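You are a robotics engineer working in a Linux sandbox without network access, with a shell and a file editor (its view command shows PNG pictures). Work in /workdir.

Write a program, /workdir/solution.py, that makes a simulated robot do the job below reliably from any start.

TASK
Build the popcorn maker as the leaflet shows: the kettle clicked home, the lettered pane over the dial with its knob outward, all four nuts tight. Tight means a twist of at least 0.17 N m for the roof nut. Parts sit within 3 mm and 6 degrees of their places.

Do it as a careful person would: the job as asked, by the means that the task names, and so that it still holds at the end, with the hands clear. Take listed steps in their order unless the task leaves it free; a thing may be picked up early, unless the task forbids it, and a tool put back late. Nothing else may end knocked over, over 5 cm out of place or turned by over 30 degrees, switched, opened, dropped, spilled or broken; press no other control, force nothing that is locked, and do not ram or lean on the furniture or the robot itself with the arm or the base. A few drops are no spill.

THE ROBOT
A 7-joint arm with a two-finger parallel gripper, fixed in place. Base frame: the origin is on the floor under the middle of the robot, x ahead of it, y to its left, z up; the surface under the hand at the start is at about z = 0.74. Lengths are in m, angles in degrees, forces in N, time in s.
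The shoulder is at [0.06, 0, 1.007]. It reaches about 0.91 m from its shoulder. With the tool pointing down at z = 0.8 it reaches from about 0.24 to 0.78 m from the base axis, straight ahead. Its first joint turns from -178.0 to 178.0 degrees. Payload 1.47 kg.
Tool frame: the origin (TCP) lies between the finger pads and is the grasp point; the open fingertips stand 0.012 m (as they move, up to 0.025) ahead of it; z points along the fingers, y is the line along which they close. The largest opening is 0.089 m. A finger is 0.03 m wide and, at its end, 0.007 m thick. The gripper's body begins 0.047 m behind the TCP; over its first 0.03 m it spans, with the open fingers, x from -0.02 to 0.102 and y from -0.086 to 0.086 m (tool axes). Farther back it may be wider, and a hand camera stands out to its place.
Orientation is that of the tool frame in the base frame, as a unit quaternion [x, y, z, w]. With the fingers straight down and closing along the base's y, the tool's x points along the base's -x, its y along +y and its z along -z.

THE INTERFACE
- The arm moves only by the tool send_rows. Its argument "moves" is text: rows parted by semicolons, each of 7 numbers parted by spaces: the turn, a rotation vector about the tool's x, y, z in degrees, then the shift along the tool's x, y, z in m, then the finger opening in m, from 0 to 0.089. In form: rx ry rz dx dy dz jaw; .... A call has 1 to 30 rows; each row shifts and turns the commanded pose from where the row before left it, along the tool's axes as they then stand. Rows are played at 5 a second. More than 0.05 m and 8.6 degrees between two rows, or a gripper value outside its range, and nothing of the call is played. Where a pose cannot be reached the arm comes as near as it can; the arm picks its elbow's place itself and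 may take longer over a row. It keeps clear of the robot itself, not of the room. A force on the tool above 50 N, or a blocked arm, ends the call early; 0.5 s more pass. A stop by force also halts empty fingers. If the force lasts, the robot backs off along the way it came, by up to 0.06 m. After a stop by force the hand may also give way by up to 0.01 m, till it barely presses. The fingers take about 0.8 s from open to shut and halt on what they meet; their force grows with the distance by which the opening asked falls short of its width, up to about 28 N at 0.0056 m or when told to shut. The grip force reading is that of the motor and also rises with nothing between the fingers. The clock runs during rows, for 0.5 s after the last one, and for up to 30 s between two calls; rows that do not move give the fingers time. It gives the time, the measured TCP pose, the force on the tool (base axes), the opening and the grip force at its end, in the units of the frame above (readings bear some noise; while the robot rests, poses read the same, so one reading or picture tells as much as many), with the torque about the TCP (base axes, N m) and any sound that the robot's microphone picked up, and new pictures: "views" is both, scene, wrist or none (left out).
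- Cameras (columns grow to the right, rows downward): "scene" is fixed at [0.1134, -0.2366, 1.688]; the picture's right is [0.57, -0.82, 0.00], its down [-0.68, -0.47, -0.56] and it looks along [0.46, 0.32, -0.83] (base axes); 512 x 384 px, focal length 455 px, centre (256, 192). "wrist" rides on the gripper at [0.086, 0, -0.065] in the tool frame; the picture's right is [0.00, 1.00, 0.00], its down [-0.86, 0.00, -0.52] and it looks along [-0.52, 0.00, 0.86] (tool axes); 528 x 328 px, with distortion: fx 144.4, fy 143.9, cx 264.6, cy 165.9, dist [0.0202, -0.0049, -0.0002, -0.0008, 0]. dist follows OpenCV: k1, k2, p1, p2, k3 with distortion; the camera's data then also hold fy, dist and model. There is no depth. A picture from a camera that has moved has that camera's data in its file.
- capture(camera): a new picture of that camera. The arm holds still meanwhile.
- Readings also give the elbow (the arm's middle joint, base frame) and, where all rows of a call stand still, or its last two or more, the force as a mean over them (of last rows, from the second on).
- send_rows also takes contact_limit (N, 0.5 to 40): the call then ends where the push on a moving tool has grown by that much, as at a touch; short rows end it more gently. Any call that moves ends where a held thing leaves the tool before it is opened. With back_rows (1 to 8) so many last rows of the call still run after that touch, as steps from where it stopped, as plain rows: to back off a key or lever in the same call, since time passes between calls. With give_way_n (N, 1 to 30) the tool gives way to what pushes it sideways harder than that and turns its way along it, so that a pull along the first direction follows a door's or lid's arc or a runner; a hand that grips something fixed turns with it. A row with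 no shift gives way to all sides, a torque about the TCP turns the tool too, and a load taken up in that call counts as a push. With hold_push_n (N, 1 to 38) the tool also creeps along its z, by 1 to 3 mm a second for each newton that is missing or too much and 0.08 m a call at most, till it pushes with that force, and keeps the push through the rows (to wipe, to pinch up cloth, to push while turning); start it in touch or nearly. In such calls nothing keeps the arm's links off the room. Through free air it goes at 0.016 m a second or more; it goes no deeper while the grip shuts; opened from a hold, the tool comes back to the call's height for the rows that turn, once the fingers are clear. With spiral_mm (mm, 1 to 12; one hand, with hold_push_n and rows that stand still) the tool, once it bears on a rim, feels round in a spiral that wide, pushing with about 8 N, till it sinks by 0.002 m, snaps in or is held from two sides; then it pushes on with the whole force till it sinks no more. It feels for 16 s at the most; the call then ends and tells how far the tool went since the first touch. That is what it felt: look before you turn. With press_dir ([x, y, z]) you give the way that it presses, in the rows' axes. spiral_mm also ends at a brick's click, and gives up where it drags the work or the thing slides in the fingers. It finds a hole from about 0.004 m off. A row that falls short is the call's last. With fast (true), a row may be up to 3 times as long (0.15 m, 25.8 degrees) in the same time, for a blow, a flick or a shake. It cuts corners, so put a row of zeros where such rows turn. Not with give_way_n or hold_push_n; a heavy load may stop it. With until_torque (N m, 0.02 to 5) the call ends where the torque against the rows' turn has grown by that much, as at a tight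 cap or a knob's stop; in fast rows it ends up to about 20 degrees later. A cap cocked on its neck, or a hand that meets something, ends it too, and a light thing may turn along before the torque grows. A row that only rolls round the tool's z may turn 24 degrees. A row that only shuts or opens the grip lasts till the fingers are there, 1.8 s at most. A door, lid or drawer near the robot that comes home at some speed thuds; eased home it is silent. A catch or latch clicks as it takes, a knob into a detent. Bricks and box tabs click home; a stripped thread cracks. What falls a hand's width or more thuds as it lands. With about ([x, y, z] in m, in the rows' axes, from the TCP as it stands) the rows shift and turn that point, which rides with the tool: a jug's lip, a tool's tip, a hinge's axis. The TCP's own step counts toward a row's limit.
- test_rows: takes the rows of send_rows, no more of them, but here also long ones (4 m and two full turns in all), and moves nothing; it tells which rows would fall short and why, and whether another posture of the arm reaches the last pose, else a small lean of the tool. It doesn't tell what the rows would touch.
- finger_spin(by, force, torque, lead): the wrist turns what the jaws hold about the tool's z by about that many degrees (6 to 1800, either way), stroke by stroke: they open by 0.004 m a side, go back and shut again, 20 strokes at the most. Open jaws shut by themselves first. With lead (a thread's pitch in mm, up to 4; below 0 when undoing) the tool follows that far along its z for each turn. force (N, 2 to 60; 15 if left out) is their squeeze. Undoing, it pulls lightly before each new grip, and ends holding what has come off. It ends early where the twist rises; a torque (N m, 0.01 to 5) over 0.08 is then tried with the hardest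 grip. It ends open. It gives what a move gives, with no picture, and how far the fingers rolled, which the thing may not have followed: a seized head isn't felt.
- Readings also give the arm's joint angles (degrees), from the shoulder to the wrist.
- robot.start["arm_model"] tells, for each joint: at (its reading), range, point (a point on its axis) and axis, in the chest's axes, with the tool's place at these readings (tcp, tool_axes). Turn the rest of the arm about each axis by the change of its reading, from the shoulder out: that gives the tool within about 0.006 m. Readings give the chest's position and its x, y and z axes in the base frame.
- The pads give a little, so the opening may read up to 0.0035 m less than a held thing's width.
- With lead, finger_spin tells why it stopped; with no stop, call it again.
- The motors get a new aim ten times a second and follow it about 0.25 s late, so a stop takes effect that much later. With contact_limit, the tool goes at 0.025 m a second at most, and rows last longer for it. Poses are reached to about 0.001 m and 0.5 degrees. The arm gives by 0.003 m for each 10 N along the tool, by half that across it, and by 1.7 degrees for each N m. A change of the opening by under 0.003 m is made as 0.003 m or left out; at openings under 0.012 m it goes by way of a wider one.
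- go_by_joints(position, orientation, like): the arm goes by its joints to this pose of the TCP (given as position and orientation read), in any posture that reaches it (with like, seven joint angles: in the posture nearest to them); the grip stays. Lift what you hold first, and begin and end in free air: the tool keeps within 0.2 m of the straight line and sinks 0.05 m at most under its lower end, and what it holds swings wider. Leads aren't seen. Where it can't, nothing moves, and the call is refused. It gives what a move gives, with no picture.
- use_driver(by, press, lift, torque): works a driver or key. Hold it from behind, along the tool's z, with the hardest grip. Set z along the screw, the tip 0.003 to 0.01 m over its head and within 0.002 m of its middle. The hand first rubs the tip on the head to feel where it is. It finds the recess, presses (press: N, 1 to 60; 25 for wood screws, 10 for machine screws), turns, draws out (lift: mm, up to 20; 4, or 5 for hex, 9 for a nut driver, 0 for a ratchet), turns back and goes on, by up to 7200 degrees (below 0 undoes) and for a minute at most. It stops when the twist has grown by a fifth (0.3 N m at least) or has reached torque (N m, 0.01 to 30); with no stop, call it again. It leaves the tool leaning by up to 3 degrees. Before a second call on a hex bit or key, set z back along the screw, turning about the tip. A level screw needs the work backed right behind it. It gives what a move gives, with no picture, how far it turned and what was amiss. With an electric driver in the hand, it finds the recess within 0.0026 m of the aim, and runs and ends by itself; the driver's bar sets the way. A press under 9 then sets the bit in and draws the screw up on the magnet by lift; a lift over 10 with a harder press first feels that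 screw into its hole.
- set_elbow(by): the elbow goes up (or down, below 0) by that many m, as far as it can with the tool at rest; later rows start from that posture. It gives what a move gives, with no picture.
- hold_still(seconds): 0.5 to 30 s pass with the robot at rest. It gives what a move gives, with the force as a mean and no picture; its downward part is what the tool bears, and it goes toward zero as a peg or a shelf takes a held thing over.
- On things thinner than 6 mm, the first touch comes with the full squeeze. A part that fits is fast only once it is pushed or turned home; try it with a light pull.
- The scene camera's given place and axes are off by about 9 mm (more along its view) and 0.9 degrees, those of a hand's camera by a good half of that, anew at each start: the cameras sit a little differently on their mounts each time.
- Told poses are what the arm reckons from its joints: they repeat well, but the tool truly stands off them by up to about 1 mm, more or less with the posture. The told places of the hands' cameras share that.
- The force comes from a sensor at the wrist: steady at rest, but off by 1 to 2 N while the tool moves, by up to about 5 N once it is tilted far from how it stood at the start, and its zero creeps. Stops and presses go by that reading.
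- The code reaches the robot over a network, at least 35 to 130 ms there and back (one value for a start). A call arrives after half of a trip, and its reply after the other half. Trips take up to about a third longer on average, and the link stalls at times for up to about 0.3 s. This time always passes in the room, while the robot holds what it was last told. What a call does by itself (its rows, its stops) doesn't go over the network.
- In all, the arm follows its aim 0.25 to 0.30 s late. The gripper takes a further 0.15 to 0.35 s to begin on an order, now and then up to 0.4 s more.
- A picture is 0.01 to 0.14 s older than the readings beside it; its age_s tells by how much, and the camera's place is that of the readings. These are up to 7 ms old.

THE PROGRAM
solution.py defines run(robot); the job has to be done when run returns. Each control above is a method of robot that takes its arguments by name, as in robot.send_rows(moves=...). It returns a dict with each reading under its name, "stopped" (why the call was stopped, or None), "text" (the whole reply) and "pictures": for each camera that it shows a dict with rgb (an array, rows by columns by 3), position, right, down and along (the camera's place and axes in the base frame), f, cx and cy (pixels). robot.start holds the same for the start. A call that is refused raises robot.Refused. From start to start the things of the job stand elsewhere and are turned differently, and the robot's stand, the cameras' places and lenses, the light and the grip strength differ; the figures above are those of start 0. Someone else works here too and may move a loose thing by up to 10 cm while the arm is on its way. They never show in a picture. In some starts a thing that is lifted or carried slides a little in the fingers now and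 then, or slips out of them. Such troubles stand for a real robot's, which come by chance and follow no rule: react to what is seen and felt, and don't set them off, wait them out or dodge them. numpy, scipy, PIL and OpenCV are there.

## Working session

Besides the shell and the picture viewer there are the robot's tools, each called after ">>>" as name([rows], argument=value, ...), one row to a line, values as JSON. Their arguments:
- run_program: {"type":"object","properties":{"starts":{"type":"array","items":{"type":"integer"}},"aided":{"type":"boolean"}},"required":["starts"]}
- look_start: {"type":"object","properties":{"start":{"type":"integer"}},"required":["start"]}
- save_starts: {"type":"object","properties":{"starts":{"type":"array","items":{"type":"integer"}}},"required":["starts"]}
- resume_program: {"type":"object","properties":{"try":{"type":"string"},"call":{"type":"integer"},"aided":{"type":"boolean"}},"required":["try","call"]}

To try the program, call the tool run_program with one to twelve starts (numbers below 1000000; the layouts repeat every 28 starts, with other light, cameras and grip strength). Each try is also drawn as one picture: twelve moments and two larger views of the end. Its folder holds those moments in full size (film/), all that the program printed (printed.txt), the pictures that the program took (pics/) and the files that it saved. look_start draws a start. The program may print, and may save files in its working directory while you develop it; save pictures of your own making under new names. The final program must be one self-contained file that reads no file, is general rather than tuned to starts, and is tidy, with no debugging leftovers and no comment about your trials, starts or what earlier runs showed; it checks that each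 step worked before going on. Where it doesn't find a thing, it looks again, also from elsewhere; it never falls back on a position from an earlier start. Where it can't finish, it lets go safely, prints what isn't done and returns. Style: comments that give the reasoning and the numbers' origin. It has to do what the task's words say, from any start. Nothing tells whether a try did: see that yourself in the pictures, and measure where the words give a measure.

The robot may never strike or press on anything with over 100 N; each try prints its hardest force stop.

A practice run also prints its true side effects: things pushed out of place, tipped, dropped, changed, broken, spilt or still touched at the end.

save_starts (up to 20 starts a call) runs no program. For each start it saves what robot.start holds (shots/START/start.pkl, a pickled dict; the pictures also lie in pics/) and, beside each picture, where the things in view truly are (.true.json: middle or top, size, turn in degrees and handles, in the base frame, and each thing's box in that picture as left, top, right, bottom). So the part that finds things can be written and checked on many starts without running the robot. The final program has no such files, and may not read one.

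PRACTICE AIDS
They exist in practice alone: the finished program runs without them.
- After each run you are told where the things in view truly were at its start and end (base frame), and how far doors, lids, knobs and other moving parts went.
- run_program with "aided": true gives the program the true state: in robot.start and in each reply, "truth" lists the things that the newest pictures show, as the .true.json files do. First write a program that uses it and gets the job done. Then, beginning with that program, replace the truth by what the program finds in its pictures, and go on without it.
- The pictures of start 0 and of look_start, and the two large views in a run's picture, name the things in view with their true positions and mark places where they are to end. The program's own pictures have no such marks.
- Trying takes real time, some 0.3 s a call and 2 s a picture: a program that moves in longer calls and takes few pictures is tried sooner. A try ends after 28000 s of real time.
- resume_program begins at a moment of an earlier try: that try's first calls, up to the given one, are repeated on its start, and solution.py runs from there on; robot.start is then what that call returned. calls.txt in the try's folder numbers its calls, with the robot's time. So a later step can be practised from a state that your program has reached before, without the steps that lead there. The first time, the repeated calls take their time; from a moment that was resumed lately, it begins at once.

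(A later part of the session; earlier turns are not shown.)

```bash
cd /workdir; for s in 248 249 250 251 252 253 254 255 256 257 258 259; do echo "== $s"; grep "] spot \|retrieve\|TRUTH\|MISHAP\|] park\|hangs\|] plan .*pane.*inf\|done 1[012]\|done 9" runs/050_start$s/log.txt | python3 -c "
import sys,re
for l in sys.stdin:
    l=re.sub(r'array|np.float64','',l.strip())
    if 'TRUTH' in l: l=l[:l.index('TRUTH')]+'TRUTH '+' '.join(m for m in re.findall(r'\[[^\[\]]*\], \d+',l) if '0.857' not in m and '0.807' not in m)
    print(l[:175])"; done
```

```text
== 248
[40s c27 p13] MISHAP the pictures of the base do not agree
[683s c411 p91] === done 9 side pane
[753s c448 p95] === done 10 side pane
[783s c465 p98] MISHAP staged drop
[788s c469 p98] TRUTH [0.581, 0.012, 0.8], 90
[818s c487 p106] spot side pane (([0.5802, 0.0117, 0.7999]), <0.5262 0.0368 0.7994 yaw -114.0 tilt 89.5>) 0.5700
[841s c498 p111] spot side pane (([0.5805, 0.0118, 0.8   ]), <0.5266 0.0370 0.7999 yaw -114.9 tilt 89.9>) 0.6100
[841s c498 p111] plan side pane <0.5266 0.0370 0.8006 yaw -114.9 tilt 89.9> inf None
[841s c498 p111] retrieve 6.5600 ('scoop', <0.6446 -0.0011 0.8287 yaw -71.2 tilt 111.8>, ([-0.03 ,  0.   ,  0.119]), ((0.03442222010113172),))
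[873s c511 p112] park <0.5980 -0.1406 0.7680 yaw -90.2 tilt 20.0> <0.5979 -0.1527 0.8946 yaw -90.2 tilt 175.0>
[883s c513 p112]   hangs 2.5000
[916s c534 p117] spot side pane (([ 0.5981, -0.2802,  0.8141]), <0.5980 -0.3363 0.7943 yaw -89.8 tilt 70.5>) 0.6200
[941s c546 p122] spot side pane (([ 0.5982, -0.28  ,  0.8144]), <0.5980 -0.3360 0.7944 yaw -90.2 tilt 70.4>) 0.6400
[1018s c584 p123] === done 11 lettered pane
[1045s c599 p126] MISHAP staged drop
[1050s c603 p126] TRUTH [0.443, -0.185, 0.751], 86
[1069s c614 p131] spot lettered pane (([ 0.4434, -0.1849,  0.757 ]), <0.5027 -0.1820 0.7525 yaw 93.1 tilt 85.6>) 0.4300
[1096s c626 p136] spot lettered pane (([ 0.4438, -0.1851,  0.7571]), <0.5030 -0.1821 0.7518 yaw 93.2 tilt 84.9>) 0.4000
[1096s c626 p136] plan lettered pane <0.5030 -0.1821 0.7535 yaw 93.2 tilt 84.9> inf None
[1096s c626 p136] retrieve 5.4200 ('scoop', <0.3824 -0.2200 0.7665 yaw -61.9 tilt 96.3>, ([-0.03 ,  0.   ,  0.119]), ((0.027999999999999997),))
[1126s c639 p137] park <0.5326 -0.2204 0.7680 yaw 89.8 tilt 20.0> <0.5326 -0.2082 0.8946 yaw -90.2 tilt 175.0>
[1136s c641 p137]   hangs 2.0000
[1167s c661 p142] spot lettered pane (([ 0.2645, -0.0799,  0.9116]), <0.2380 -0.1217 0.9447 yaw -20.0 tilt 123.7>) 0.1600
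[1283s c730 p170] spot lettered pane (([0.6403, 0.545 , 0.7384]), <0.6405 0.4863 0.7285 yaw 0.2 tilt 80.4>) 0.2900
[1308s c741 p175] spot lettered pane (([0.6442, 0.5433, 0.7474]), <0.6451 0.4843 0.7550 yaw 0.7 tilt 97.3>) 0.2500
[1308s c741 p175] MISHAP no lettered pane was found
[1535s c869 p226] spot lettered pane (([0.5418, 0.6214, 0.7689]), <0.5421 0.6749 0.7949 yaw 179.6 tilt 115.9>) 0.2400
[1556s c880 p231] spot lettered pane (([0.6723, 0.358 , 0.877 ]), <0.6472 0.3262 0.8335 yaw 87.5 tilt 43.0>) 0.2400
[1556s c880 p231] MISHAP no lettered pane was found
== 249
[639s c370 p79] MISHAP staged drop
[643s c374 p79] TRUTH 
[700s c406 p93] spot side pane (([ 0.661 , -0.2098,  0.8059]), <0.6694 -0.2060 0.7471 yaw -64.9 tilt 8.9>) 0.5400
[729s c418 p98] spot side pane (([ 0.6609, -0.2098,  0.8057]), <0.6694 -0.2060 0.7470 yaw -65.0 tilt 9.0>) 0.5500
[729s c418 p98] plan side pane <0.6694 -0.2060 0.7497 yaw -65.0 tilt 9.0> inf None
[729s c418 p98] retrieve 3.9000 ('pick', <0.6390 -0.1867 0.8715 yaw -65.0 tilt 171.0>, ([-0.03 ,  0.   ,  0.119]), ())
[748s c424 p98] park <0.7279 -0.3195 0.7680 yaw -90.0 tilt 20.0> <0.7279 -0.2490 0.8739 yaw -90.0 tilt 160.2>
[758s c426 p98]   hangs 0.4000
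[789s c446 p103] spot side pane (([ 0.7315, -0.3091,  0.8134]), <0.7306 -0.3279 0.7570 yaw -93.5 tilt 18.4>) 0.3300
[809s c453 p103] MISHAP a part slipped out of the fingers
[928s c517 p128] spot side pane (([ 0.4805, -0.148 ,  0.7562]), <0.5317 -0.1779 0.7514 yaw 59.5 tilt 85.4>) 0.6800
[956s c529 p133] spot side pane (([ 0.4813, -0.148 ,  0.7569]), <0.5321 -0.1783 0.7505 yaw 58.9 tilt 83.9>) 0.6900
[956s c529 p133] plan side pane <0.5321 -0.1783 0.7527 yaw 58.9 tilt 83.9> inf None
[956s c529 p133] retrieve 14.7500 ('scoop', <0.4468 -0.2013 0.7558 yaw -56.0 tilt 89.8>, ([0.   , 0.   , 0.119]), ((0.023999999999999997),))
[972s c531 p133] MISHAP the fingers came down on something
[1041s c567 p146] spot side pane (([ 0.4811, -0.1484,  0.7569]), <0.5318 -0.1786 0.7501 yaw 58.9 tilt 83.4>) 0.7000
[1041s c567 p146] plan side pane <0.5318 -0.1786 0.7525 yaw 58.9 tilt 83.4> inf None
[1041s c567 p146] retrieve inf None
[1132s c613 p153] === done 9 side pane
[1156s c624 p158] spot side pane (([ 0.4812, -0.1485,  0.757 ]), <0.5319 -0.1788 0.7504 yaw 58.8 tilt 83.5>) 0.6900
[1156s c624 p158] plan side pane <0.5319 -0.1788 0.7524 yaw 58.8 tilt 83.5> inf None
[1156s c624 p158] retrieve inf None
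[1188s c640 p161] MISHAP staged drop
[1192s c644 p161] TRUTH [0.481, -0.148, 0.758], 84 [0.598, -0.283, 0.815], 8
[1224s c662 p169] spot side pane (([ 0.5977, -0.2813,  0.814 ]), <0.5975 -0.2723 0.7551 yaw -89.9 tilt 8.7>) 0.4800
[1255s c676 p174] spot side pane (([ 0.5978, -0.282 ,  0.814 ]), <0.5976 -0.2726 0.7552 yaw 90.0 tilt 9.1>) 0.4700
[1323s c708 p175] === done 10 side pane
[1346s c719 p180] spot side pane (([ 0.4815, -0.1486,  0.757 ]), <0.5322 -0.1791 0.7503 yaw 58.6 tilt 83.5>) 0.6800
[1346s c719 p180] plan side pane <0.5322 -0.1791 0.7525 yaw 58.6 tilt 83.5> inf None
[1346s c719 p180] retrieve inf None
[1346s c719 p180] MISHAP the side pane cannot be taken so that it fits
== 250
[658s c396 p92] MISHAP staged drop
[663s c400 p92] TRUTH [0.72, -0.219, 0.806], 14
[719s c432 p106] spot side pane (([ 0.72  , -0.2209,  0.8064]), <0.7336 -0.2228 0.7485 yaw 90.3 tilt 13.3>) 0.4100
[719s c432 p106] plan side pane <0.7336 -0.2228 0.7514 yaw 90.3 tilt 13.3> inf None
[719s c432 p106] retrieve inf None
[735s c439 p109] plan side pane <0.7124 -0.2306 0.7480 yaw 89.9 tilt 4.8> inf None
[735s c439 p109] retrieve inf None
[804s c479 p113] === done 9 side pane
[821s c490 p118] spot side pane (([ 0.72  , -0.2196,  0.8073]), <0.7335 -0.2193 0.7493 yaw -89.9 tilt 13.1>) 0.4700
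[821s c490 p118] plan side pane <0.7335 -0.2193 0.7498 yaw -89.9 tilt 13.1> inf None
[821s c490 p118] retrieve inf None
[834s c497 p121] plan side pane <0.7124 -0.2303 0.7480 yaw 89.8 tilt 4.8> inf None
[834s c497 p121] retrieve inf None
[834s c497 p121] MISHAP the side pane cannot be taken so that it fits
== 251
[670s c381 p80] === done 9 side pane
[742s c421 p84] === done 10 side pane
[770s c436 p87] MISHAP staged drop
[774s c440 p87] TRUTH [0.766, -0.077, 0.749], 97
[807s c458 p95] spot side pane (([ 0.7672, -0.0771,  0.7471]), <0.8254 -0.0848 0.7379 yaw 82.3 tilt 81.1>) 0.6500
[833s c469 p100] spot side pane (([ 0.7675, -0.0771,  0.7465]), <0.8259 -0.0850 0.7384 yaw 82.3 tilt 82.2>) 0.7000
[833s c469 p100] plan side pane <0.8259 -0.0850 0.7418 yaw 82.3 tilt 82.2> inf None
[833s c469 p100] retrieve inf None
[833s c469 p100] MISHAP the side pane cannot be taken so that it fits
== 252
[665s c392 p83] === done 9 side pane
[794s c477 p89] === done 10 side pane
[825s c493 p92] MISHAP staged drop
[829s c497 p92] TRUTH [0.618, -0.005, 0.804], 90
[863s c515 p100] spot side pane (([0.6255, 0.0087, 0.8563]), <0.6805 0.0074 0.8338 yaw 176.4 tilt 67.8>) 0.1600
[993s c592 p131] spot side pane (([0.6191, 0.0039, 0.8017]), <0.6771 0.0168 0.7993 yaw 95.7 tilt 87.6>) 0.3100
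[1040s c614 p139] spot side pane (([ 0.6201, -0.005 ,  0.8065]), <0.5607 -0.0087 0.8058 yaw -84.1 tilt 89.3>) 0.3100
[1040s c614 p139] MISHAP no side pane was found
[1256s c738 p187] spot side pane (([ 0.6203, -0.0025,  0.8049]), <0.5611 -0.0087 0.8044 yaw -82.4 tilt 89.5>) 0.3300
[1302s c760 p195] spot side pane (([ 0.6199, -0.0052,  0.8063]), <0.5605 -0.0089 0.8057 yaw -84.6 tilt 89.5>) 0.3300
[1302s c760 p195] plan side pane <0.5605 -0.0089 0.8057 yaw -84.6 tilt 89.5> inf None
[1302s c760 p195] retrieve inf None
[1302s c760 p195] MISHAP the side pane cannot be taken so that it fits
== 253
[202s c112 p36] MISHAP a part slipped out of the fingers
[242s c141 p47] MISHAP no kettle was found
[388s c187 p66] MISHAP no kettle was found
== 254
[618s c345 p78] MISHAP staged drop
[623s c349 p78] TRUTH [0.718, -0.219, 0.749], 90
[681s c381 p92] spot side pane (([ 0.7181, -0.2184,  0.7481]), <0.7217 -0.1590 0.7479 yaw 176.5 tilt 89.9>) 0.6100
[707s c392 p97] spot side pane (([ 0.7181, -0.2185,  0.748 ]), <0.7145 -0.2779 0.7479 yaw -3.5 tilt 89.9>) 0.6600
[707s c392 p97] plan side pane <0.7145 -0.2779 0.7500 yaw -3.5 tilt 89.9> inf None
[707s c392 p97] retrieve inf None
[785s c430 p101] === done 9 side pane
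[809s c441 p106] spot side pane (([ 0.7181, -0.2185,  0.7481]), <0.7146 -0.2779 0.7479 yaw -3.5 tilt 89.8>) 0.6800
[809s c441 p106] plan side pane <0.7146 -0.2779 0.7496 yaw -3.5 tilt 89.8> inf None
[809s c441 p106] retrieve inf None
[840s c456 p109] MISHAP staged drop
[844s c460 p109] TRUTH [0.718, -0.219, 0.749], 90 [0.548, -0.378, 0.804], 22
[868s c471 p114] spot side pane (([ 0.7182, -0.2189,  0.7481]), <0.7145 -0.2783 0.7476 yaw -3.5 tilt 89.4>) 0.6800
[868s c471 p114] plan side pane <0.7145 -0.2783 0.7496 yaw -3.5 tilt 89.4> inf None
[868s c471 p114] retrieve inf None
[905s c489 p122] spot side pane (([ 0.5482, -0.3778,  0.8024]), <0.5693 -0.3779 0.7468 yaw 89.5 tilt 20.7>) 0.4800
[934s c501 p127] spot side pane (([ 0.5482, -0.3778,  0.8032]), <0.5697 -0.3782 0.7477 yaw 89.6 tilt 21.1>) 0.5100
[934s c501 p127] plan side pane <0.5697 -0.3782 0.7498 yaw 89.6 tilt 21.1> inf None
[934s c501 p127] retrieve inf None
[934s c501 p127] MISHAP the side pane cannot be taken so that it fits
== 255
[727s c429 p91] === done 9 side pane
[812s c481 p95] === done 10 side pane
[839s c496 p98] MISHAP staged drop
[844s c500 p98] TRUTH [0.596, -0.269, 0.765], 90
[875s c518 p106] spot side pane (([ 0.5958, -0.2693,  0.764 ]), <0.5363 -0.2701 0.7634 yaw -89.2 tilt 89.4>) 0.7000
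[902s c529 p111] spot side pane (([ 0.596 , -0.2693,  0.7644]), <0.5365 -0.2700 0.7642 yaw -89.3 tilt 89.8>) 0.7500
[902s c529 p111] plan side pane <0.5365 -0.2700 0.7642 yaw -89.3 tilt 89.8> inf None
[902s c529 p111] retrieve 13.4100 ('scoop', <0.5668 -0.3336 0.7652 yaw 0.7 tilt 90.8>, ([0.03 , 0.   , 0.119]), ((0.03442222010113172),))
[933s c541 p112] MISHAP the fingers missed the side pane
[999s c574 p125] spot side pane (([ 0.5962, -0.2585,  0.7644]), <0.5367 -0.2583 0.7636 yaw -90.2 tilt 89.2>) 0.7200
[999s c574 p125] plan side pane <0.5367 -0.2583 0.7636 yaw -90.2 tilt 89.2> inf None
[999s c574 p125] retrieve inf None
[999s c574 p125] MISHAP the side pane cannot be taken so that it fits
== 256
[617s c356 p80] MISHAP staged drop
[622s c360 p80] TRUTH [0.386, -0.259, 0.741], 90
[677s c392 p94] spot side pane (([ 0.3837, -0.2577,  0.7392]), <0.3559 -0.2051 0.7374 yaw -152.2 tilt 88.2>) 0.5500
[707s c406 p99] spot side pane (([ 0.3849, -0.2582,  0.7395]), <0.3584 -0.2049 0.7390 yaw -153.6 tilt 89.5>) 0.5900
[707s c406 p99] plan side pane <0.3584 -0.2049 0.7415 yaw -153.6 tilt 89.5> inf None
[707s c406 p99] retrieve inf None
[824s c469 p105] === done 9 side pane
[850s c483 p110] spot side pane (([ 0.3854, -0.2594,  0.7394]), <0.4124 -0.3124 0.7389 yaw 26.9 tilt 89.5>) 0.6000
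[850s c483 p110] plan side pane <0.4124 -0.3124 0.7419 yaw 26.9 tilt 89.5> inf None
[850s c483 p110] retrieve inf None
[883s c498 p113] MISHAP staged drop
[887s c502 p113] TRUTH [0.386, -0.259, 0.741], 90 [0.619, -0.073, 0.801], 28
[921s c521 p121] spot side pane (([ 0.6164, -0.0781,  0.8202]), <0.6197 -0.1018 0.7658 yaw 23.5 tilt 23.7>) 0.2400
[950s c535 p126] spot side pane (([ 0.3846, -0.2595,  0.7399]), <0.4114 -0.3126 0.7388 yaw 26.8 tilt 89.0>) 0.5600
[950s c535 p126] plan side pane <0.4114 -0.3126 0.7418 yaw 26.8 tilt 89.0> inf None
[950s c535 p126] retrieve inf None
[1081s c612 p157] spot side pane (([ 0.6188, -0.0732,  0.7998]), <0.6291 -0.0975 0.7465 yaw 21.1 tilt 26.4>) 0.4000
[1129s c634 p165] spot side pane (([ 0.6183, -0.0733,  0.8011]), <0.6284 -0.0980 0.7479 yaw -157.9 tilt 26.6>) 0.5200
[1129s c634 p165] plan side pane <0.6284 -0.0980 0.7497 yaw -157.9 tilt 26.6> inf None
[1129s c634 p165] retrieve inf None
[1129s c634 p165] MISHAP the side pane cannot be taken so that it fits
== 257
[664s c398 p86] === done 9 side pane
[738s c438 p90] === done 10 side pane
[767s c453 p93] MISHAP staged drop
[772s c457 p93] TRUTH [0.648, -0.115, 0.749], 90
[805s c475 p101] spot side pane (([ 0.6478, -0.1153,  0.7486]), <0.6512 -0.1747 0.7484 yaw 3.3 tilt 89.8>) 0.5200
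[832s c486 p106] spot side pane (([ 0.6477, -0.1152,  0.7481]), <0.6444 -0.0558 0.7479 yaw -176.8 tilt 89.8>) 0.6400
[832s c486 p106] plan side pane <0.6444 -0.0558 0.7495 yaw -176.8 tilt 89.8> inf None
[832s c486 p106] retrieve inf None
[832s c486 p106] MISHAP the side pane cannot be taken so that it fits
== 258
[706s c408 p89] === done 9 side pane
[777s c448 p93] === done 10 side pane
[850s c488 p97] === done 11 lettered pane
[877s c505 p100] MISHAP staged drop
[882s c509 p100] TRUTH [0.6, -0.316, 0.771], 90
[901s c520 p105] spot lettered pane (([ 0.5991, -0.3158,  0.766 ]), <0.5396 -0.3138 0.7658 yaw 88.1 tilt 89.8>) 0.7000
[928s c532 p110] spot lettered pane (([ 0.5991, -0.3159,  0.7661]), <0.5396 -0.3139 0.7655 yaw 88.1 tilt 89.5>) 0.7900
[928s c532 p110] plan lettered pane <0.5396 -0.3139 0.7655 yaw 88.1 tilt 89.5> inf None
[928s c532 p110] retrieve 9.2500 ('pick', <0.5832 -0.3111 0.7978 yaw -137.6 tilt 144.7>, ([0.    , 0.0115, 0.04  ]), ())
[948s c540 p110] park <0.5330 -0.3400 0.7680 yaw 89.9 tilt 20.0> <0.4997 -0.3517 0.8098 yaw -149.1 tilt 121.4>
[959s c542 p110]   hangs -1.1000
[996s c564 p115] spot lettered pane (([ 0.3112, -0.4445,  0.9131]), <0.2908 -0.4045 0.9522 yaw 172.0 tilt 131.0>) 0.1400
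[1110s c632 p143] spot lettered pane (([ 0.5363, -0.3457,  0.8184]), <0.5260 -0.3242 0.7639 yaw 91.4 tilt 23.6>) 0.1500
[1134s c643 p148] spot lettered pane (([0.5507, 0.0184, 0.9416]), <0.5814 0.0210 0.8907 yaw 27.1 tilt 31.2>) 0.0900
[1134s c643 p148] MISHAP no lettered pane was found
[1333s c752 p185] MISHAP the fingers missed the lettered pane
[1548s c874 p233] spot lettered pane (([ 0.5079, -0.3436,  0.8373]), <0.4691 -0.3353 0.7929 yaw -91.9 tilt 41.8>) 0.1500
[1571s c885 p238] spot lettered pane (([ 0.4448, -0.0366,  0.9687]), <0.4260 -0.0629 1.0187 yaw 28.0 tilt 147.2>) 0.0800
[1571s c885 p238] MISHAP no lettered pane was found
== 259
[315s c155 p46] MISHAP a part slipped out of the fingers
[1029s c547 p123] === done 9 side pane
[1056s c564 p126] MISHAP staged drop
[1061s c568 p126] TRUTH [0.628, -0.169, 0.81], 38
[1108s c593 p137] spot side pane (([ 0.6297, -0.169 ,  0.8069]), <0.6666 -0.1676 0.7603 yaw 90.7 tilt 38.3>) 0.7400
[1108s c593 p137] plan side pane <0.6666 -0.1676 0.7603 yaw 90.7 tilt 38.3> inf None
[1108s c593 p137] retrieve inf None
[1124s c600 p140] plan side pane <0.5995 -0.1792 0.7480 yaw 90.2 tilt 5.2> inf None
[1124s c600 p140] retrieve inf None
[1124s c600 p140] MISHAP the side pane cannot be taken so that it fits
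```

```bash
cd /workdir && ls && wc -l dev/p*.py
```

```text
dev
dev_026
dev_028
dev_029
dev_032
dev_048
dev_050
pics
runs
shots
solution.py
solution_032.py
start0
tmp
   134 dev/p1_head.py
   201 dev/p2_arm.py
   260 dev/p3_vision.py
   306 dev/p4_parts.py
   405 dev/p5_find.py
   337 dev/p6_hand.py
   281 dev/p7_look.py
   276 dev/p7b_move.py
   353 dev/p8_job.py
  2553 total
```

```bash
cd /workdir && cat dev/p5_find.py
```

```text
# ---------------------------------------------------------------------------- finding

CELL = 0.002  # about one pixel of a picture from the height of the survey


def smear(image, kernel):
    return cv2.filter2D(image.astype(np.float32), -1, kernel.astype(np.float32),
                        borderType=cv2.BORDER_CONSTANT)


def flat_grid(low, high, step):
    xs, ys = (np.arange(a, b + step / 2, step) for a, b in zip(low[:2], high[:2]))
    return np.stack(np.meshgrid(xs, ys, [0.0], indexing="ij"), -1)[:, :, 0]


def beside(site, points):
    """How far points lie from the maker when it stands at `site`."""
    return np.abs(site.inverse()(points)[..., :2]).max(-1) - BASE.radius


class Survey:
    """Maps of the table from above. Pictures laid on a level agree only on what is at it."""

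    def __init__(self, views, low=(0.24, -0.60), high=(0.92, 0.70)):
        self.views, self.field, self.layers = views, flat_grid(low, high, CELL), {}

    def layer(self, name, z):
        z = round(z / 0.004) * 0.004 if name == "edges" else z
        if (name, z) not in self.layers:
            total, count, points = 0, 0.05, self.field + z * Z
            for view in self.views:
                # Projecting every fourth cell is exact enough, and quicker.
                coarse = view.project(cv2.resize(points, None, fx=0.25, fy=0.25))
                pixels = cv2.resize(coarse, points.shape[1::-1])
                rgb = view.sample(pixels, how=cv2.INTER_LINEAR)
                # A steep look is sharper, and less is hidden from it.
                slant = flat_distance(points, view.camera.p) / (view.camera.p[2] - z)
                weight = (view.shows(pixels) / (1 + slant ** 2)).astype(np.float32)
                total += weight * (grain(rgb) if name == "edges" else colour(rgb, name))
                count += weight
            self.layers[name, z] = total / count
        return self.layers[name, z]

    def share(self, name, z, inner, outer):
        """The share of a colour in a ring round each place."""
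        radius = flat_distance(flat_grid((-outer, -outer), (outer, outer), CELL), np.zeros(3))
        kernel = (radius >= inner) & (radius <= outer)
        return smear(self.layer(name, z), kernel / kernel.sum())

    def bar(self, name, z, half):
        """The share of a colour in a rectangle round each place, turned as fits best."""
        grid = flat_grid((-half[0],) * 2, (half[0],) * 2, CELL)
        kernels = [(np.abs(grid @ turn(yaw * Z))[..., :2] <= half).all(-1)
                   for yaw in range(0, 180, 6)]
        return np.max([smear(self.layer(name, z), each / each.sum()) for each in kernels], 0)

    def match(self, edges):
        """How well edges that run about level match when shifted to each place."""
        score, levels = 0, np.round(edges[:, 2] / 0.004)
        for step in np.unique(levels):
            x, y, _, dx, dy, _, _ = edges[levels == step].T
            cells = np.round(np.array([x, y]) / CELL).astype(int)
            size = np.abs(cells).max()
            kernel = np.zeros((2 * size + 1,) * 2, complex)
            np.add.at(kernel, tuple(cells + size), -(dx + 1j * dy) ** 2 / len(edges))
            seen = self.layer("edges", step * 0.004)
            score += smear(seen.real, kernel.real) + smear(seen.imag, kernel.imag)
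        return score

    def best(self, edges, poses):
        return np.max([self.match(placed(edges, pose)) for pose in poses], 0)

    def brass_spots(self, z):
        """For each place, how much a small brass thing stands out there on a level."""
        return (self.share("brass", z + 0.014, 0, 0.008)
                - self.share("brass", z + 0.014, 0.026, 0.032))

    def score(self, sort):
        """For each place, a score up to 1 that a part of this sort is there."""
        def yaws(z, end, step):
            return [upright(z * Z, yaw) for yaw in range(0, end, step)]

        def round_rim(radius, height, tilt):
            # On the mat, on the table, or tipped over one of the mat's edges.
            poses = [Pose(MAT * Z), Pose(TABLE * Z)]
            poses += [Pose((TABLE + 0.006) * Z, turn(tilt * level(way))) for way in SQUARE]
            rim = ring(radius, height, 64)
            rims = [placed(rim, pose + -(pose.R @ Z * height / 2) * (1, 1, 0)) for pose in poses]
            return (np.max([self.match(edges) for edges in rims], 0)
                    * (1 - self.share("red", MAT + height, 0, 0.03)))

        if sort is BASE:
            return (self.best(base_outline(Z), yaws(MAT + DECK, 90, 5))
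                    * self.share("pale", MAT + DECK, 0.03, 0.07))
        if sort is ROOF:
            return (self.best(roof_outline(Z), yaws(MAT - 0.002, 90, 5))
                    * self.share("red", MAT + 0.004, 0.058, 0.078))
        if sort is CATCHER:
            return self.best(catcher_outline(Z), yaws(MAT, 90, 9) + yaws(TABLE, 90, 9))
        if sort is KETTLE:
            return round_rim(0.0265, 0.048, 16)
        if sort is LID:
            return round_rim(0.029, 0.010, 11)
        if sort is POST:  # brass at the top and below it, but not above
            top, below, above = (self.share("brass", MAT + z, 0, 0.008) for z in (0.12, 0.09, 0.17))
            lying = self.bar("brass", MAT + 0.008, (0.064, 0.011))
            lying *= lying == ndimage.maximum_filter(lying, 25)  # only its middle
            return np.maximum(np.minimum(top, 1.3 * below) - 0.3 * above, lying)
        if sort in SMALL:
            return self.brass_spots(TABLE)
        return self.best(rack_outline(Z), yaws(MAT, 180, 6))

    def candidates(self, sort, count, taken=(), roof=None):
        """The likeliest places for a part, away from one another and from parts `taken`."""
        score, places = self.score(sort), []
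        if roof:  # a nut may have fallen onto its flat brim, which is 0.04 m wide
            inward = -beside(roof, self.field)
            score = np.where(inward > 0, self.brass_spots(roof.p[2]) * (inward < 0.04), score)
        for part in taken:
            low, high = part.sort.body.min(0)[:2], part.sort.body.max(0)[:2]
            local = part.pose.inverse()(self.field + part.middle()[2] * Z)[..., :2]
            score[((local > low) & (local < high)).all(-1)
                  & (flat_distance(self.field, part.middle()) < 1.5 * part.sort.radius)] = -1
        for _ in range(count):
            cell = np.unravel_index(np.argmax(score), score.shape)
            places.append(self.field[cell])
            log('   cand', sort.name, self.field[cell][:2], round(float(score[cell]), 2))  #dev
            score[flat_distance(self.field, self.field[cell]) < np.clip(sort.radius, 0.022, 0.04)] = -1
        return places


class Floor:
    """What things rest on: the table, the mat on it, and in the end the maker's roof."""

    HALF = np.array([0.140, 0.430])  # half the mat's size
    roof = None                      # the pose of the roof's upper face, once it is on

    def __init__(self, survey):
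        # The mat lies square to the table, and the table about square to the robot. Its rim has
        # its colour on the inside only; paper may have that colour too, but not that shape.
        margin = self.HALF + 0.012
        out = (np.abs(flat_grid(-margin, margin, CELL)[..., :2]) - self.HALF).max(-1)
        score = smear(survey.layer("mat", MAT), -np.sign(out) * (out > -0.012))
        middle = survey.field[np.unravel_index(score.argmax(), score.shape)] + MAT * Z
        edges = rectangle(*self.HALF, 0, 30, 30)
        self.pose, _ = fit_pose(survey.views, lambda eye: edges, Pose(middle),
                                (0.01, 0.02, 0, 0, 0, 1), reaches=(8, 6, 4, 3, 2))

    def beyond(self, points):
        """How far points lie outside the mat; below 0 on it."""
        return (np.abs(self.pose.inverse()(points)[..., :2]) - self.HALF).max(-1)

    def leeway(self, points):
        """The shift that keeps points in from the table's ends, where a wall may stand."""
        ys = self.pose.inverse()(points)[:, 1]
        limit = self.HALF[1] + 0.18  # the table is 0.2 m longer than the mat at each end
        return (min(0, limit - ys.max()) + max(0, -limit - ys.min())) * Y

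    def outward(self, point):
        """The heading in which the mat's nearest edge faces."""
        local = self.pose.inverse()(point)[:2]
        axis = np.argmax(np.abs(local) - self.HALF)
        return heading_of(self.pose.R[:, axis] * local[axis])

    def height(self, points, margin=0.0):
        return np.where(self.beyond(points) < margin, MAT, TABLE)

    def rest(self, sort, place, axes):
        """A part turned to these axes, its middle over `place`, lowered until it touches."""
        pose = Pose(place - axes @ sort.middle, axes)
        points = pose(sort.body)
        under = self.roof.p[2] if self.roof and beside(self.roof, place) < 0 else self.height(points)
        return pose + (under - points[:, 2]).max() * Z

    def astride(self, sort, place):
        """Whether a part there may tip: its middle is not well over the mat, yet its foot is."""
        return -0.004 < self.beyond(place) < sort.radius + 0.004


def stances(sort, place, floor):
    """The ways in which a part may be turned where it rests."""
    period, step = sort.symmetry
    standing = [turn(yaw * Z) for yaw in range(0, period, step)]
    ways = list(standing)
    for tilt in sort.tumbles:
        yaws = range(0, 180, 4) if sort is POST else ROUND if tilt < 180 else [0]
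        ways += [turn(yaw * Z) @ turn(tilt * X) for yaw in yaws]
    if floor.astride(sort, place) and sort.radius < 0.04:
        hinge = level(floor.outward(place) + 90)
        ways += [turn(tilt * hinge) @ axes for tilt in (8, 13, 18) for axes in standing]
    return ways


def resemblance(views, sort, pose):
    """From 0 to 1. Glints hide the shape of small or lying brass, so its colour counts too."""
    edges = likeness(views, sort.outline, pose)[0]
    if sort is NUT and pose.tilt > 150:  # only the collar tells it from an upright one
        edges = min(edges, 0.15 + likeness(views, lambda eye: ring(0.009, 0, 24), pose)[0])
    if sort in SMALL or sort is POST and pose.tilt > 60:
        return (edges + overlap(views, sort.pieces, pose, "brass")) / 2
    return edges


def by_score(result):
    """Sorts tuples that begin with a score, best first."""
    return -result[0]


def recognise(views, sorts, place, floor, span=0.008):
    """The part, within `span` of a place, that best matches the pictures, and how well."""
    shifts = flat_grid((-span, -span), (span, span), 0.002).reshape(-1, 3)
    guesses, results = {}, []
    for sort in sorts:
        for axes in stances(sort, place, floor):
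            scores = likeness(views, sort.outline, floor.rest(sort, place, axes), shifts)
            pose = floor.rest(sort, place + shifts[scores.argmax()], axes)
            guesses.setdefault((sort, round(pose.tilt)), []).append(
                (resemblance(views, sort, pose), sort, pose))
    # Refine the best few, but no more than two of a kind, so that each stance gets its chance.
    guesses = [guess for kind in guesses.values() for guess in sorted(kind, key=by_score)[:2]]
    for _, sort, pose in sorted(guesses, key=by_score)[:6]:
        steady = abs(wrap(pose.tilt, 90)) < 1
        sigma = (0.002, 0.002, 0, 0, 0, 5) if steady else (0.002, 0.002, 0.002, 4, 4, 5)
        pose, _ = fit_pose(views, sort.outline, pose, sigma, about=Pose(pose(sort.middle)))
        # A free tilt always fits a little better, so it has to earn its place.
        results.append((resemblance(views, sort, pose) - (0 if steady else 0.02), Part(sort, pose)))
    log('   rec', [(p.sort.name[:3], round(float(s), 2), round(p.pose.tilt), round(p.pose.yaw)) for s, p in results])  #dev
    return min(results, key=by_score)


def colour_at(views, points, name):
    """The share of a colour at some points, over the pictures that show them."""
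    total, count = 0, 1e-6
    for view in views:
        pixels = view.project(points)
        total += (colour(view.sample(pixels), name) * view.shows(pixels)).sum()
        count += view.shows(pixels).sum()
    return total / count


def facing(views, pose, point, least):
    """The pictures taken from in front of a face whose normal is the x axis of `pose`."""
    return [view for view in views if unit(view.camera.p - pose(point)) @ pose.R[:, 0] > least]


def toward_dial(views, base):
    """The base's pose with its x axis toward the dial, which has a pale label on the red."""
    label = line((0.082, -0.05, -0.028), (0.082, 0.03, -0.028), 12)[:, :3]
    plain = []
    for quarter in QUARTERS:
        face = base @ quarter
        plain.append(max([colour_at([view], face(label), "red")
                          for view in facing(views, face, label[6], 0.2)
                          if view.shows(view.project(face(label))).mean() > 0.8], default=0.6))
    log('  dial', np.round(plain, 2))  #dev
    # A face that no picture shows counts as the dial's if the other three are plain.
    order = np.argsort(plain)
    if plain[order[1]] - plain[order[0]] < 0.2:
        raise Failed("the dial was not found")
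    return base @ QUARTERS[order[0]]


def knob_sides(views, pose):
    """How red it is where a pane's knob would be, in front of it and behind; it glints on top."""
    rim = KNOB + [(-0.004, -0.001, 0), (0.004, -0.001, 0)]
    return [colour_at(views, (pose @ side)(rim), "red") for side in QUARTERS[::2]]


def pane_in(views, rack):
    """The pane that stands in a rack, or None."""
    results = []
    for sort in PANES:
        # The slot lets a pane lean by some degrees, and slide a little.
        shifts = np.outer(np.arange(-0.004, 0.005, 0.002), rack.R[:, 0])
        poses = [rack @ Pose(R=turn(lean * X)) for lean in np.arange(-6, 7)]
        scores = np.array([likeness(views, sort.outline, pose, shifts) for pose in poses])
        lean, shift = np.unravel_index(scores.argmax(), scores.shape)
        pose = poses[lean] + shifts[shift]
        pose, _ = fit_pose(views, sort.outline, pose, (0.002, 0.0005, 0, 1, 0, 1), about=pose)
        front = [view for side in QUARTERS[1::2]
                 for view in facing(views, pose @ side, 0.109 * Z, 0.25)]
        band = pose(line((-0.04, 0, 0.110), (0.04, 0, 0.110), 12)[:, :3])
        red = colour_at(front, band, "red")
        # A side pane has a red band. The lettered one has a red knob, along its y axis.
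        knob = knob_sides(views, pose)
        marked = red if sort is PANE else (1 - red) * min(1, 2 * max(knob))
        results.append((likeness(views, sort.outline, pose)[0] * marked,
                        Part(sort, pose @ QUARTERS[2 * np.argmax(knob)])))
    score, pane = min(results, key=by_score)
    log('   pane', pane.pose, [round(float(r[0]), 2) for r in results], np.round(knob, 2))  #dev
    return pane if score > 0.3 else None


def patches(part, name, eye):
    """The corners of a known part's flat patches of red or of cream that face an eye."""
    sort, boxes = part.sort, []
    if sort in PANES and (name == BANDS[sort][0] or sort is HATCH):  # its letters are red
        boxes = [corners([(-0.053, -0.003, low - 0.002), (0.053, 0.003, high + 0.002)])
                 for low, high in BANDS[sort][1]]
    elif sort is BASE and name == "red":
        boxes = [quarter(corners([(0.08, -0.084, -DECK), (0.085, 0.084, 0)]))
                 for quarter in QUARTERS if (part.pose @ quarter).inverse()(eye)[0] > 0.08]
    elif sort is BASE:
        boxes = [corners([(-0.084, -0.084, -0.004), (0.084, 0.084, 0)])]
    elif sort is RACK and name == "cream":
        boxes = [sort.body]
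    elif sort is ROOF:
        boxes = [corners([(-0.085, -0.085, 0), (0.085, 0.085, 0.012)])]
    return [part.pose(box) for box in boxes]


def band_poses(views, sort, low, high, hidden):
    """Poses of a pane, best first, at which its bands cover their colour between two corners.

    hidden(eye) gives patches to leave out. Random poses are hung on spots that have the colour in all pictures, and the best of them
    are shaken, ever more gently. Also gives the function that rates such poses.
    """
    name, bands = BANDS[sort]
    rng, maps = np.random.default_rng(0), []
    for view in views:
        free = view.free.copy()
        for patch in hidden(view.camera.p):
            view.hide(patch, free)
        maps.append(np.dstack([colour(view.rgb, name) * free, free]).astype(np.float32))

    def tint(points):
        seen = sum(view.sample(view.project(points), image, cv2.INTER_LINEAR)
                   for view, image in zip(views, maps))
        return seen[..., 0] / (seen[..., 1] + 0.7)  # what few pictures show counts for less

    middle = np.mean(bands[0]) * Z
    inside, margin = ([(x, 0, z) for x in np.linspace(inset - 0.0516, 0.0516 - inset, 6)
                       for a, b in bands for z in (a + inset, b - inset)]
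                      for inset in (0.003, -0.005))

    def rate(places, axes):
        seen = tint(places[:, None] + (inside + margin - middle) @ axes.transpose(0, 2, 1))
        return seen[:, :len(inside)].mean(1) - 0.7 * seen[:, len(inside):].mean(1)

    spots = rng.uniform(low, high, (700, 700, 3))
    spots = spots.reshape(-1, 3)[np.argsort(-tint(spots).ravel())[:800]]
    axes = Rotation.from_quat(rng.normal(size=(20000, 4))).as_matrix()
    places = rng.choice(spots, 20000) + axes[:, :, 0] * rng.uniform(-0.04, 0.04, (20000, 1))
    best = np.argsort(-rate(places, axes))[:60]
    for size in np.geomspace(1, 0.04, 14):
        # A band fixes all but the roll about its own length, so that is shaken most.
        shakes = rng.normal(size=(60, 60, 6)) * size * (0.012, 0.006, 0.006, 50, 8, 8)
        shakes[:, 0] = 0
        places = np.vstack(places[best, None] + shakes[..., :3] @ axes[best].transpose(0, 2, 1))
        turns = Rotation.from_rotvec(np.vstack(shakes[..., 3:]), degrees=True).as_matrix()
        axes = np.repeat(axes[best], 60, 0) @ turns
        scores = rate(places, axes)
        best = scores.reshape(60, 60).argmax(1) + 60 * np.arange(60)
    # One band alone does not tell to which side of it the pane lies.
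    poses = [Pose(places[each], axes[each] @ turn(flip * X)) @ Pose(-middle)
             for each in best[np.argsort(-scores[best])] for flip in (0, 180)]
    return poses, lambda pose: max(0, rate(pose(middle)[None], pose.R[None])[0])


def stray_pane(views, sort, low, high, hidden):
    """The best match, and its score, for a pane that lies anyhow between two corners."""
    poses, cover = band_poses(views, sort, low, high, hidden)
    outline, results, tried = functools.partial(sheet_outline, BANDS[sort][1]), [], []
    for pose in poses:
        middle = pose(sort.middle)
        if (len(tried) == 10 or pose(sort.body)[:, 2].min() < TABLE - 0.015
                or any(np.linalg.norm(middle - other) < 0.012 for other in tried)):
            continue
        tried.append(middle)
        for reaches in ((5, 4, 3, 2), (2, 1.5, 1.2)):
            pose = max((pose @ spin for spin in SPINS), key=cover)  # it is all but square
            shifts = np.outer(np.arange(-0.012, 0.0121, 0.001), pose.R[:, 0])
            pose = pose + shifts[likeness(views, outline, pose, shifts).argmax()]
            pose, _ = fit_pose(views, outline, pose, (0.003, 0.003, 0.003, 5, 5, 5), reaches,
                               about=Pose(middle))
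        knob = knob_sides(views, pose)
        score = np.sqrt(cover(pose) * max(0, likeness(views, outline, pose)[0]))
        if sort is HATCH:
            score *= min(1, 0.6 + max(knob))
        elif pose.tilt > 90:  # its two ends are alike
            pose = pose @ SPINS[2]
        # A knob that is not seen is under the pane, through which it looks dull.
        side = np.argmax(knob - 0.15 * pose.R[2, 1] * np.array([1, -1]))
        results.append((score, Part(sort, pose @ QUARTERS[2 * side])))
    log('   stray', sort.name, [round(float(r[0]), 2) for r in sorted(results, key=by_score)])  #dev
    return min(results, key=by_score, default=(0, None))


def leaflet_points(survey, floor):
    """Points on the leaflet, which stands behind the mat, 0.26 m high and leaning back."""
    xs, ys = survey.field[:, 0, 0], survey.field[0, :, 1]
    behind = xs > floor.pose.p[0] + floor.HALF[0] + 0.008
    paper = survey.layer("pale", TABLE)[behind] > 0.5
    feet = np.where(paper[:40].mean(0) > 0.35, xs[behind][paper.argmax(0)], np.nan)
    if np.isnan(feet).all():
        return np.zeros((0, 3))
    foot = np.nanmedian(feet)
    ys = ys[ndimage.uniform_filter1d((np.abs(feet - foot) < 0.015) * 1.0, 21) > 0.5]
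    if len(ys) == 0:
        return np.zeros((0, 3))
    log('  leaflet', foot, ys.min(), ys.max())  #dev
    return np.array([(foot + 0.5 * z, y, TABLE + z) for z in spread(0, 0.26, 0.01)
                     for y in spread(ys.min() - 0.01, ys.max() + 0.01, 0.01)])
```

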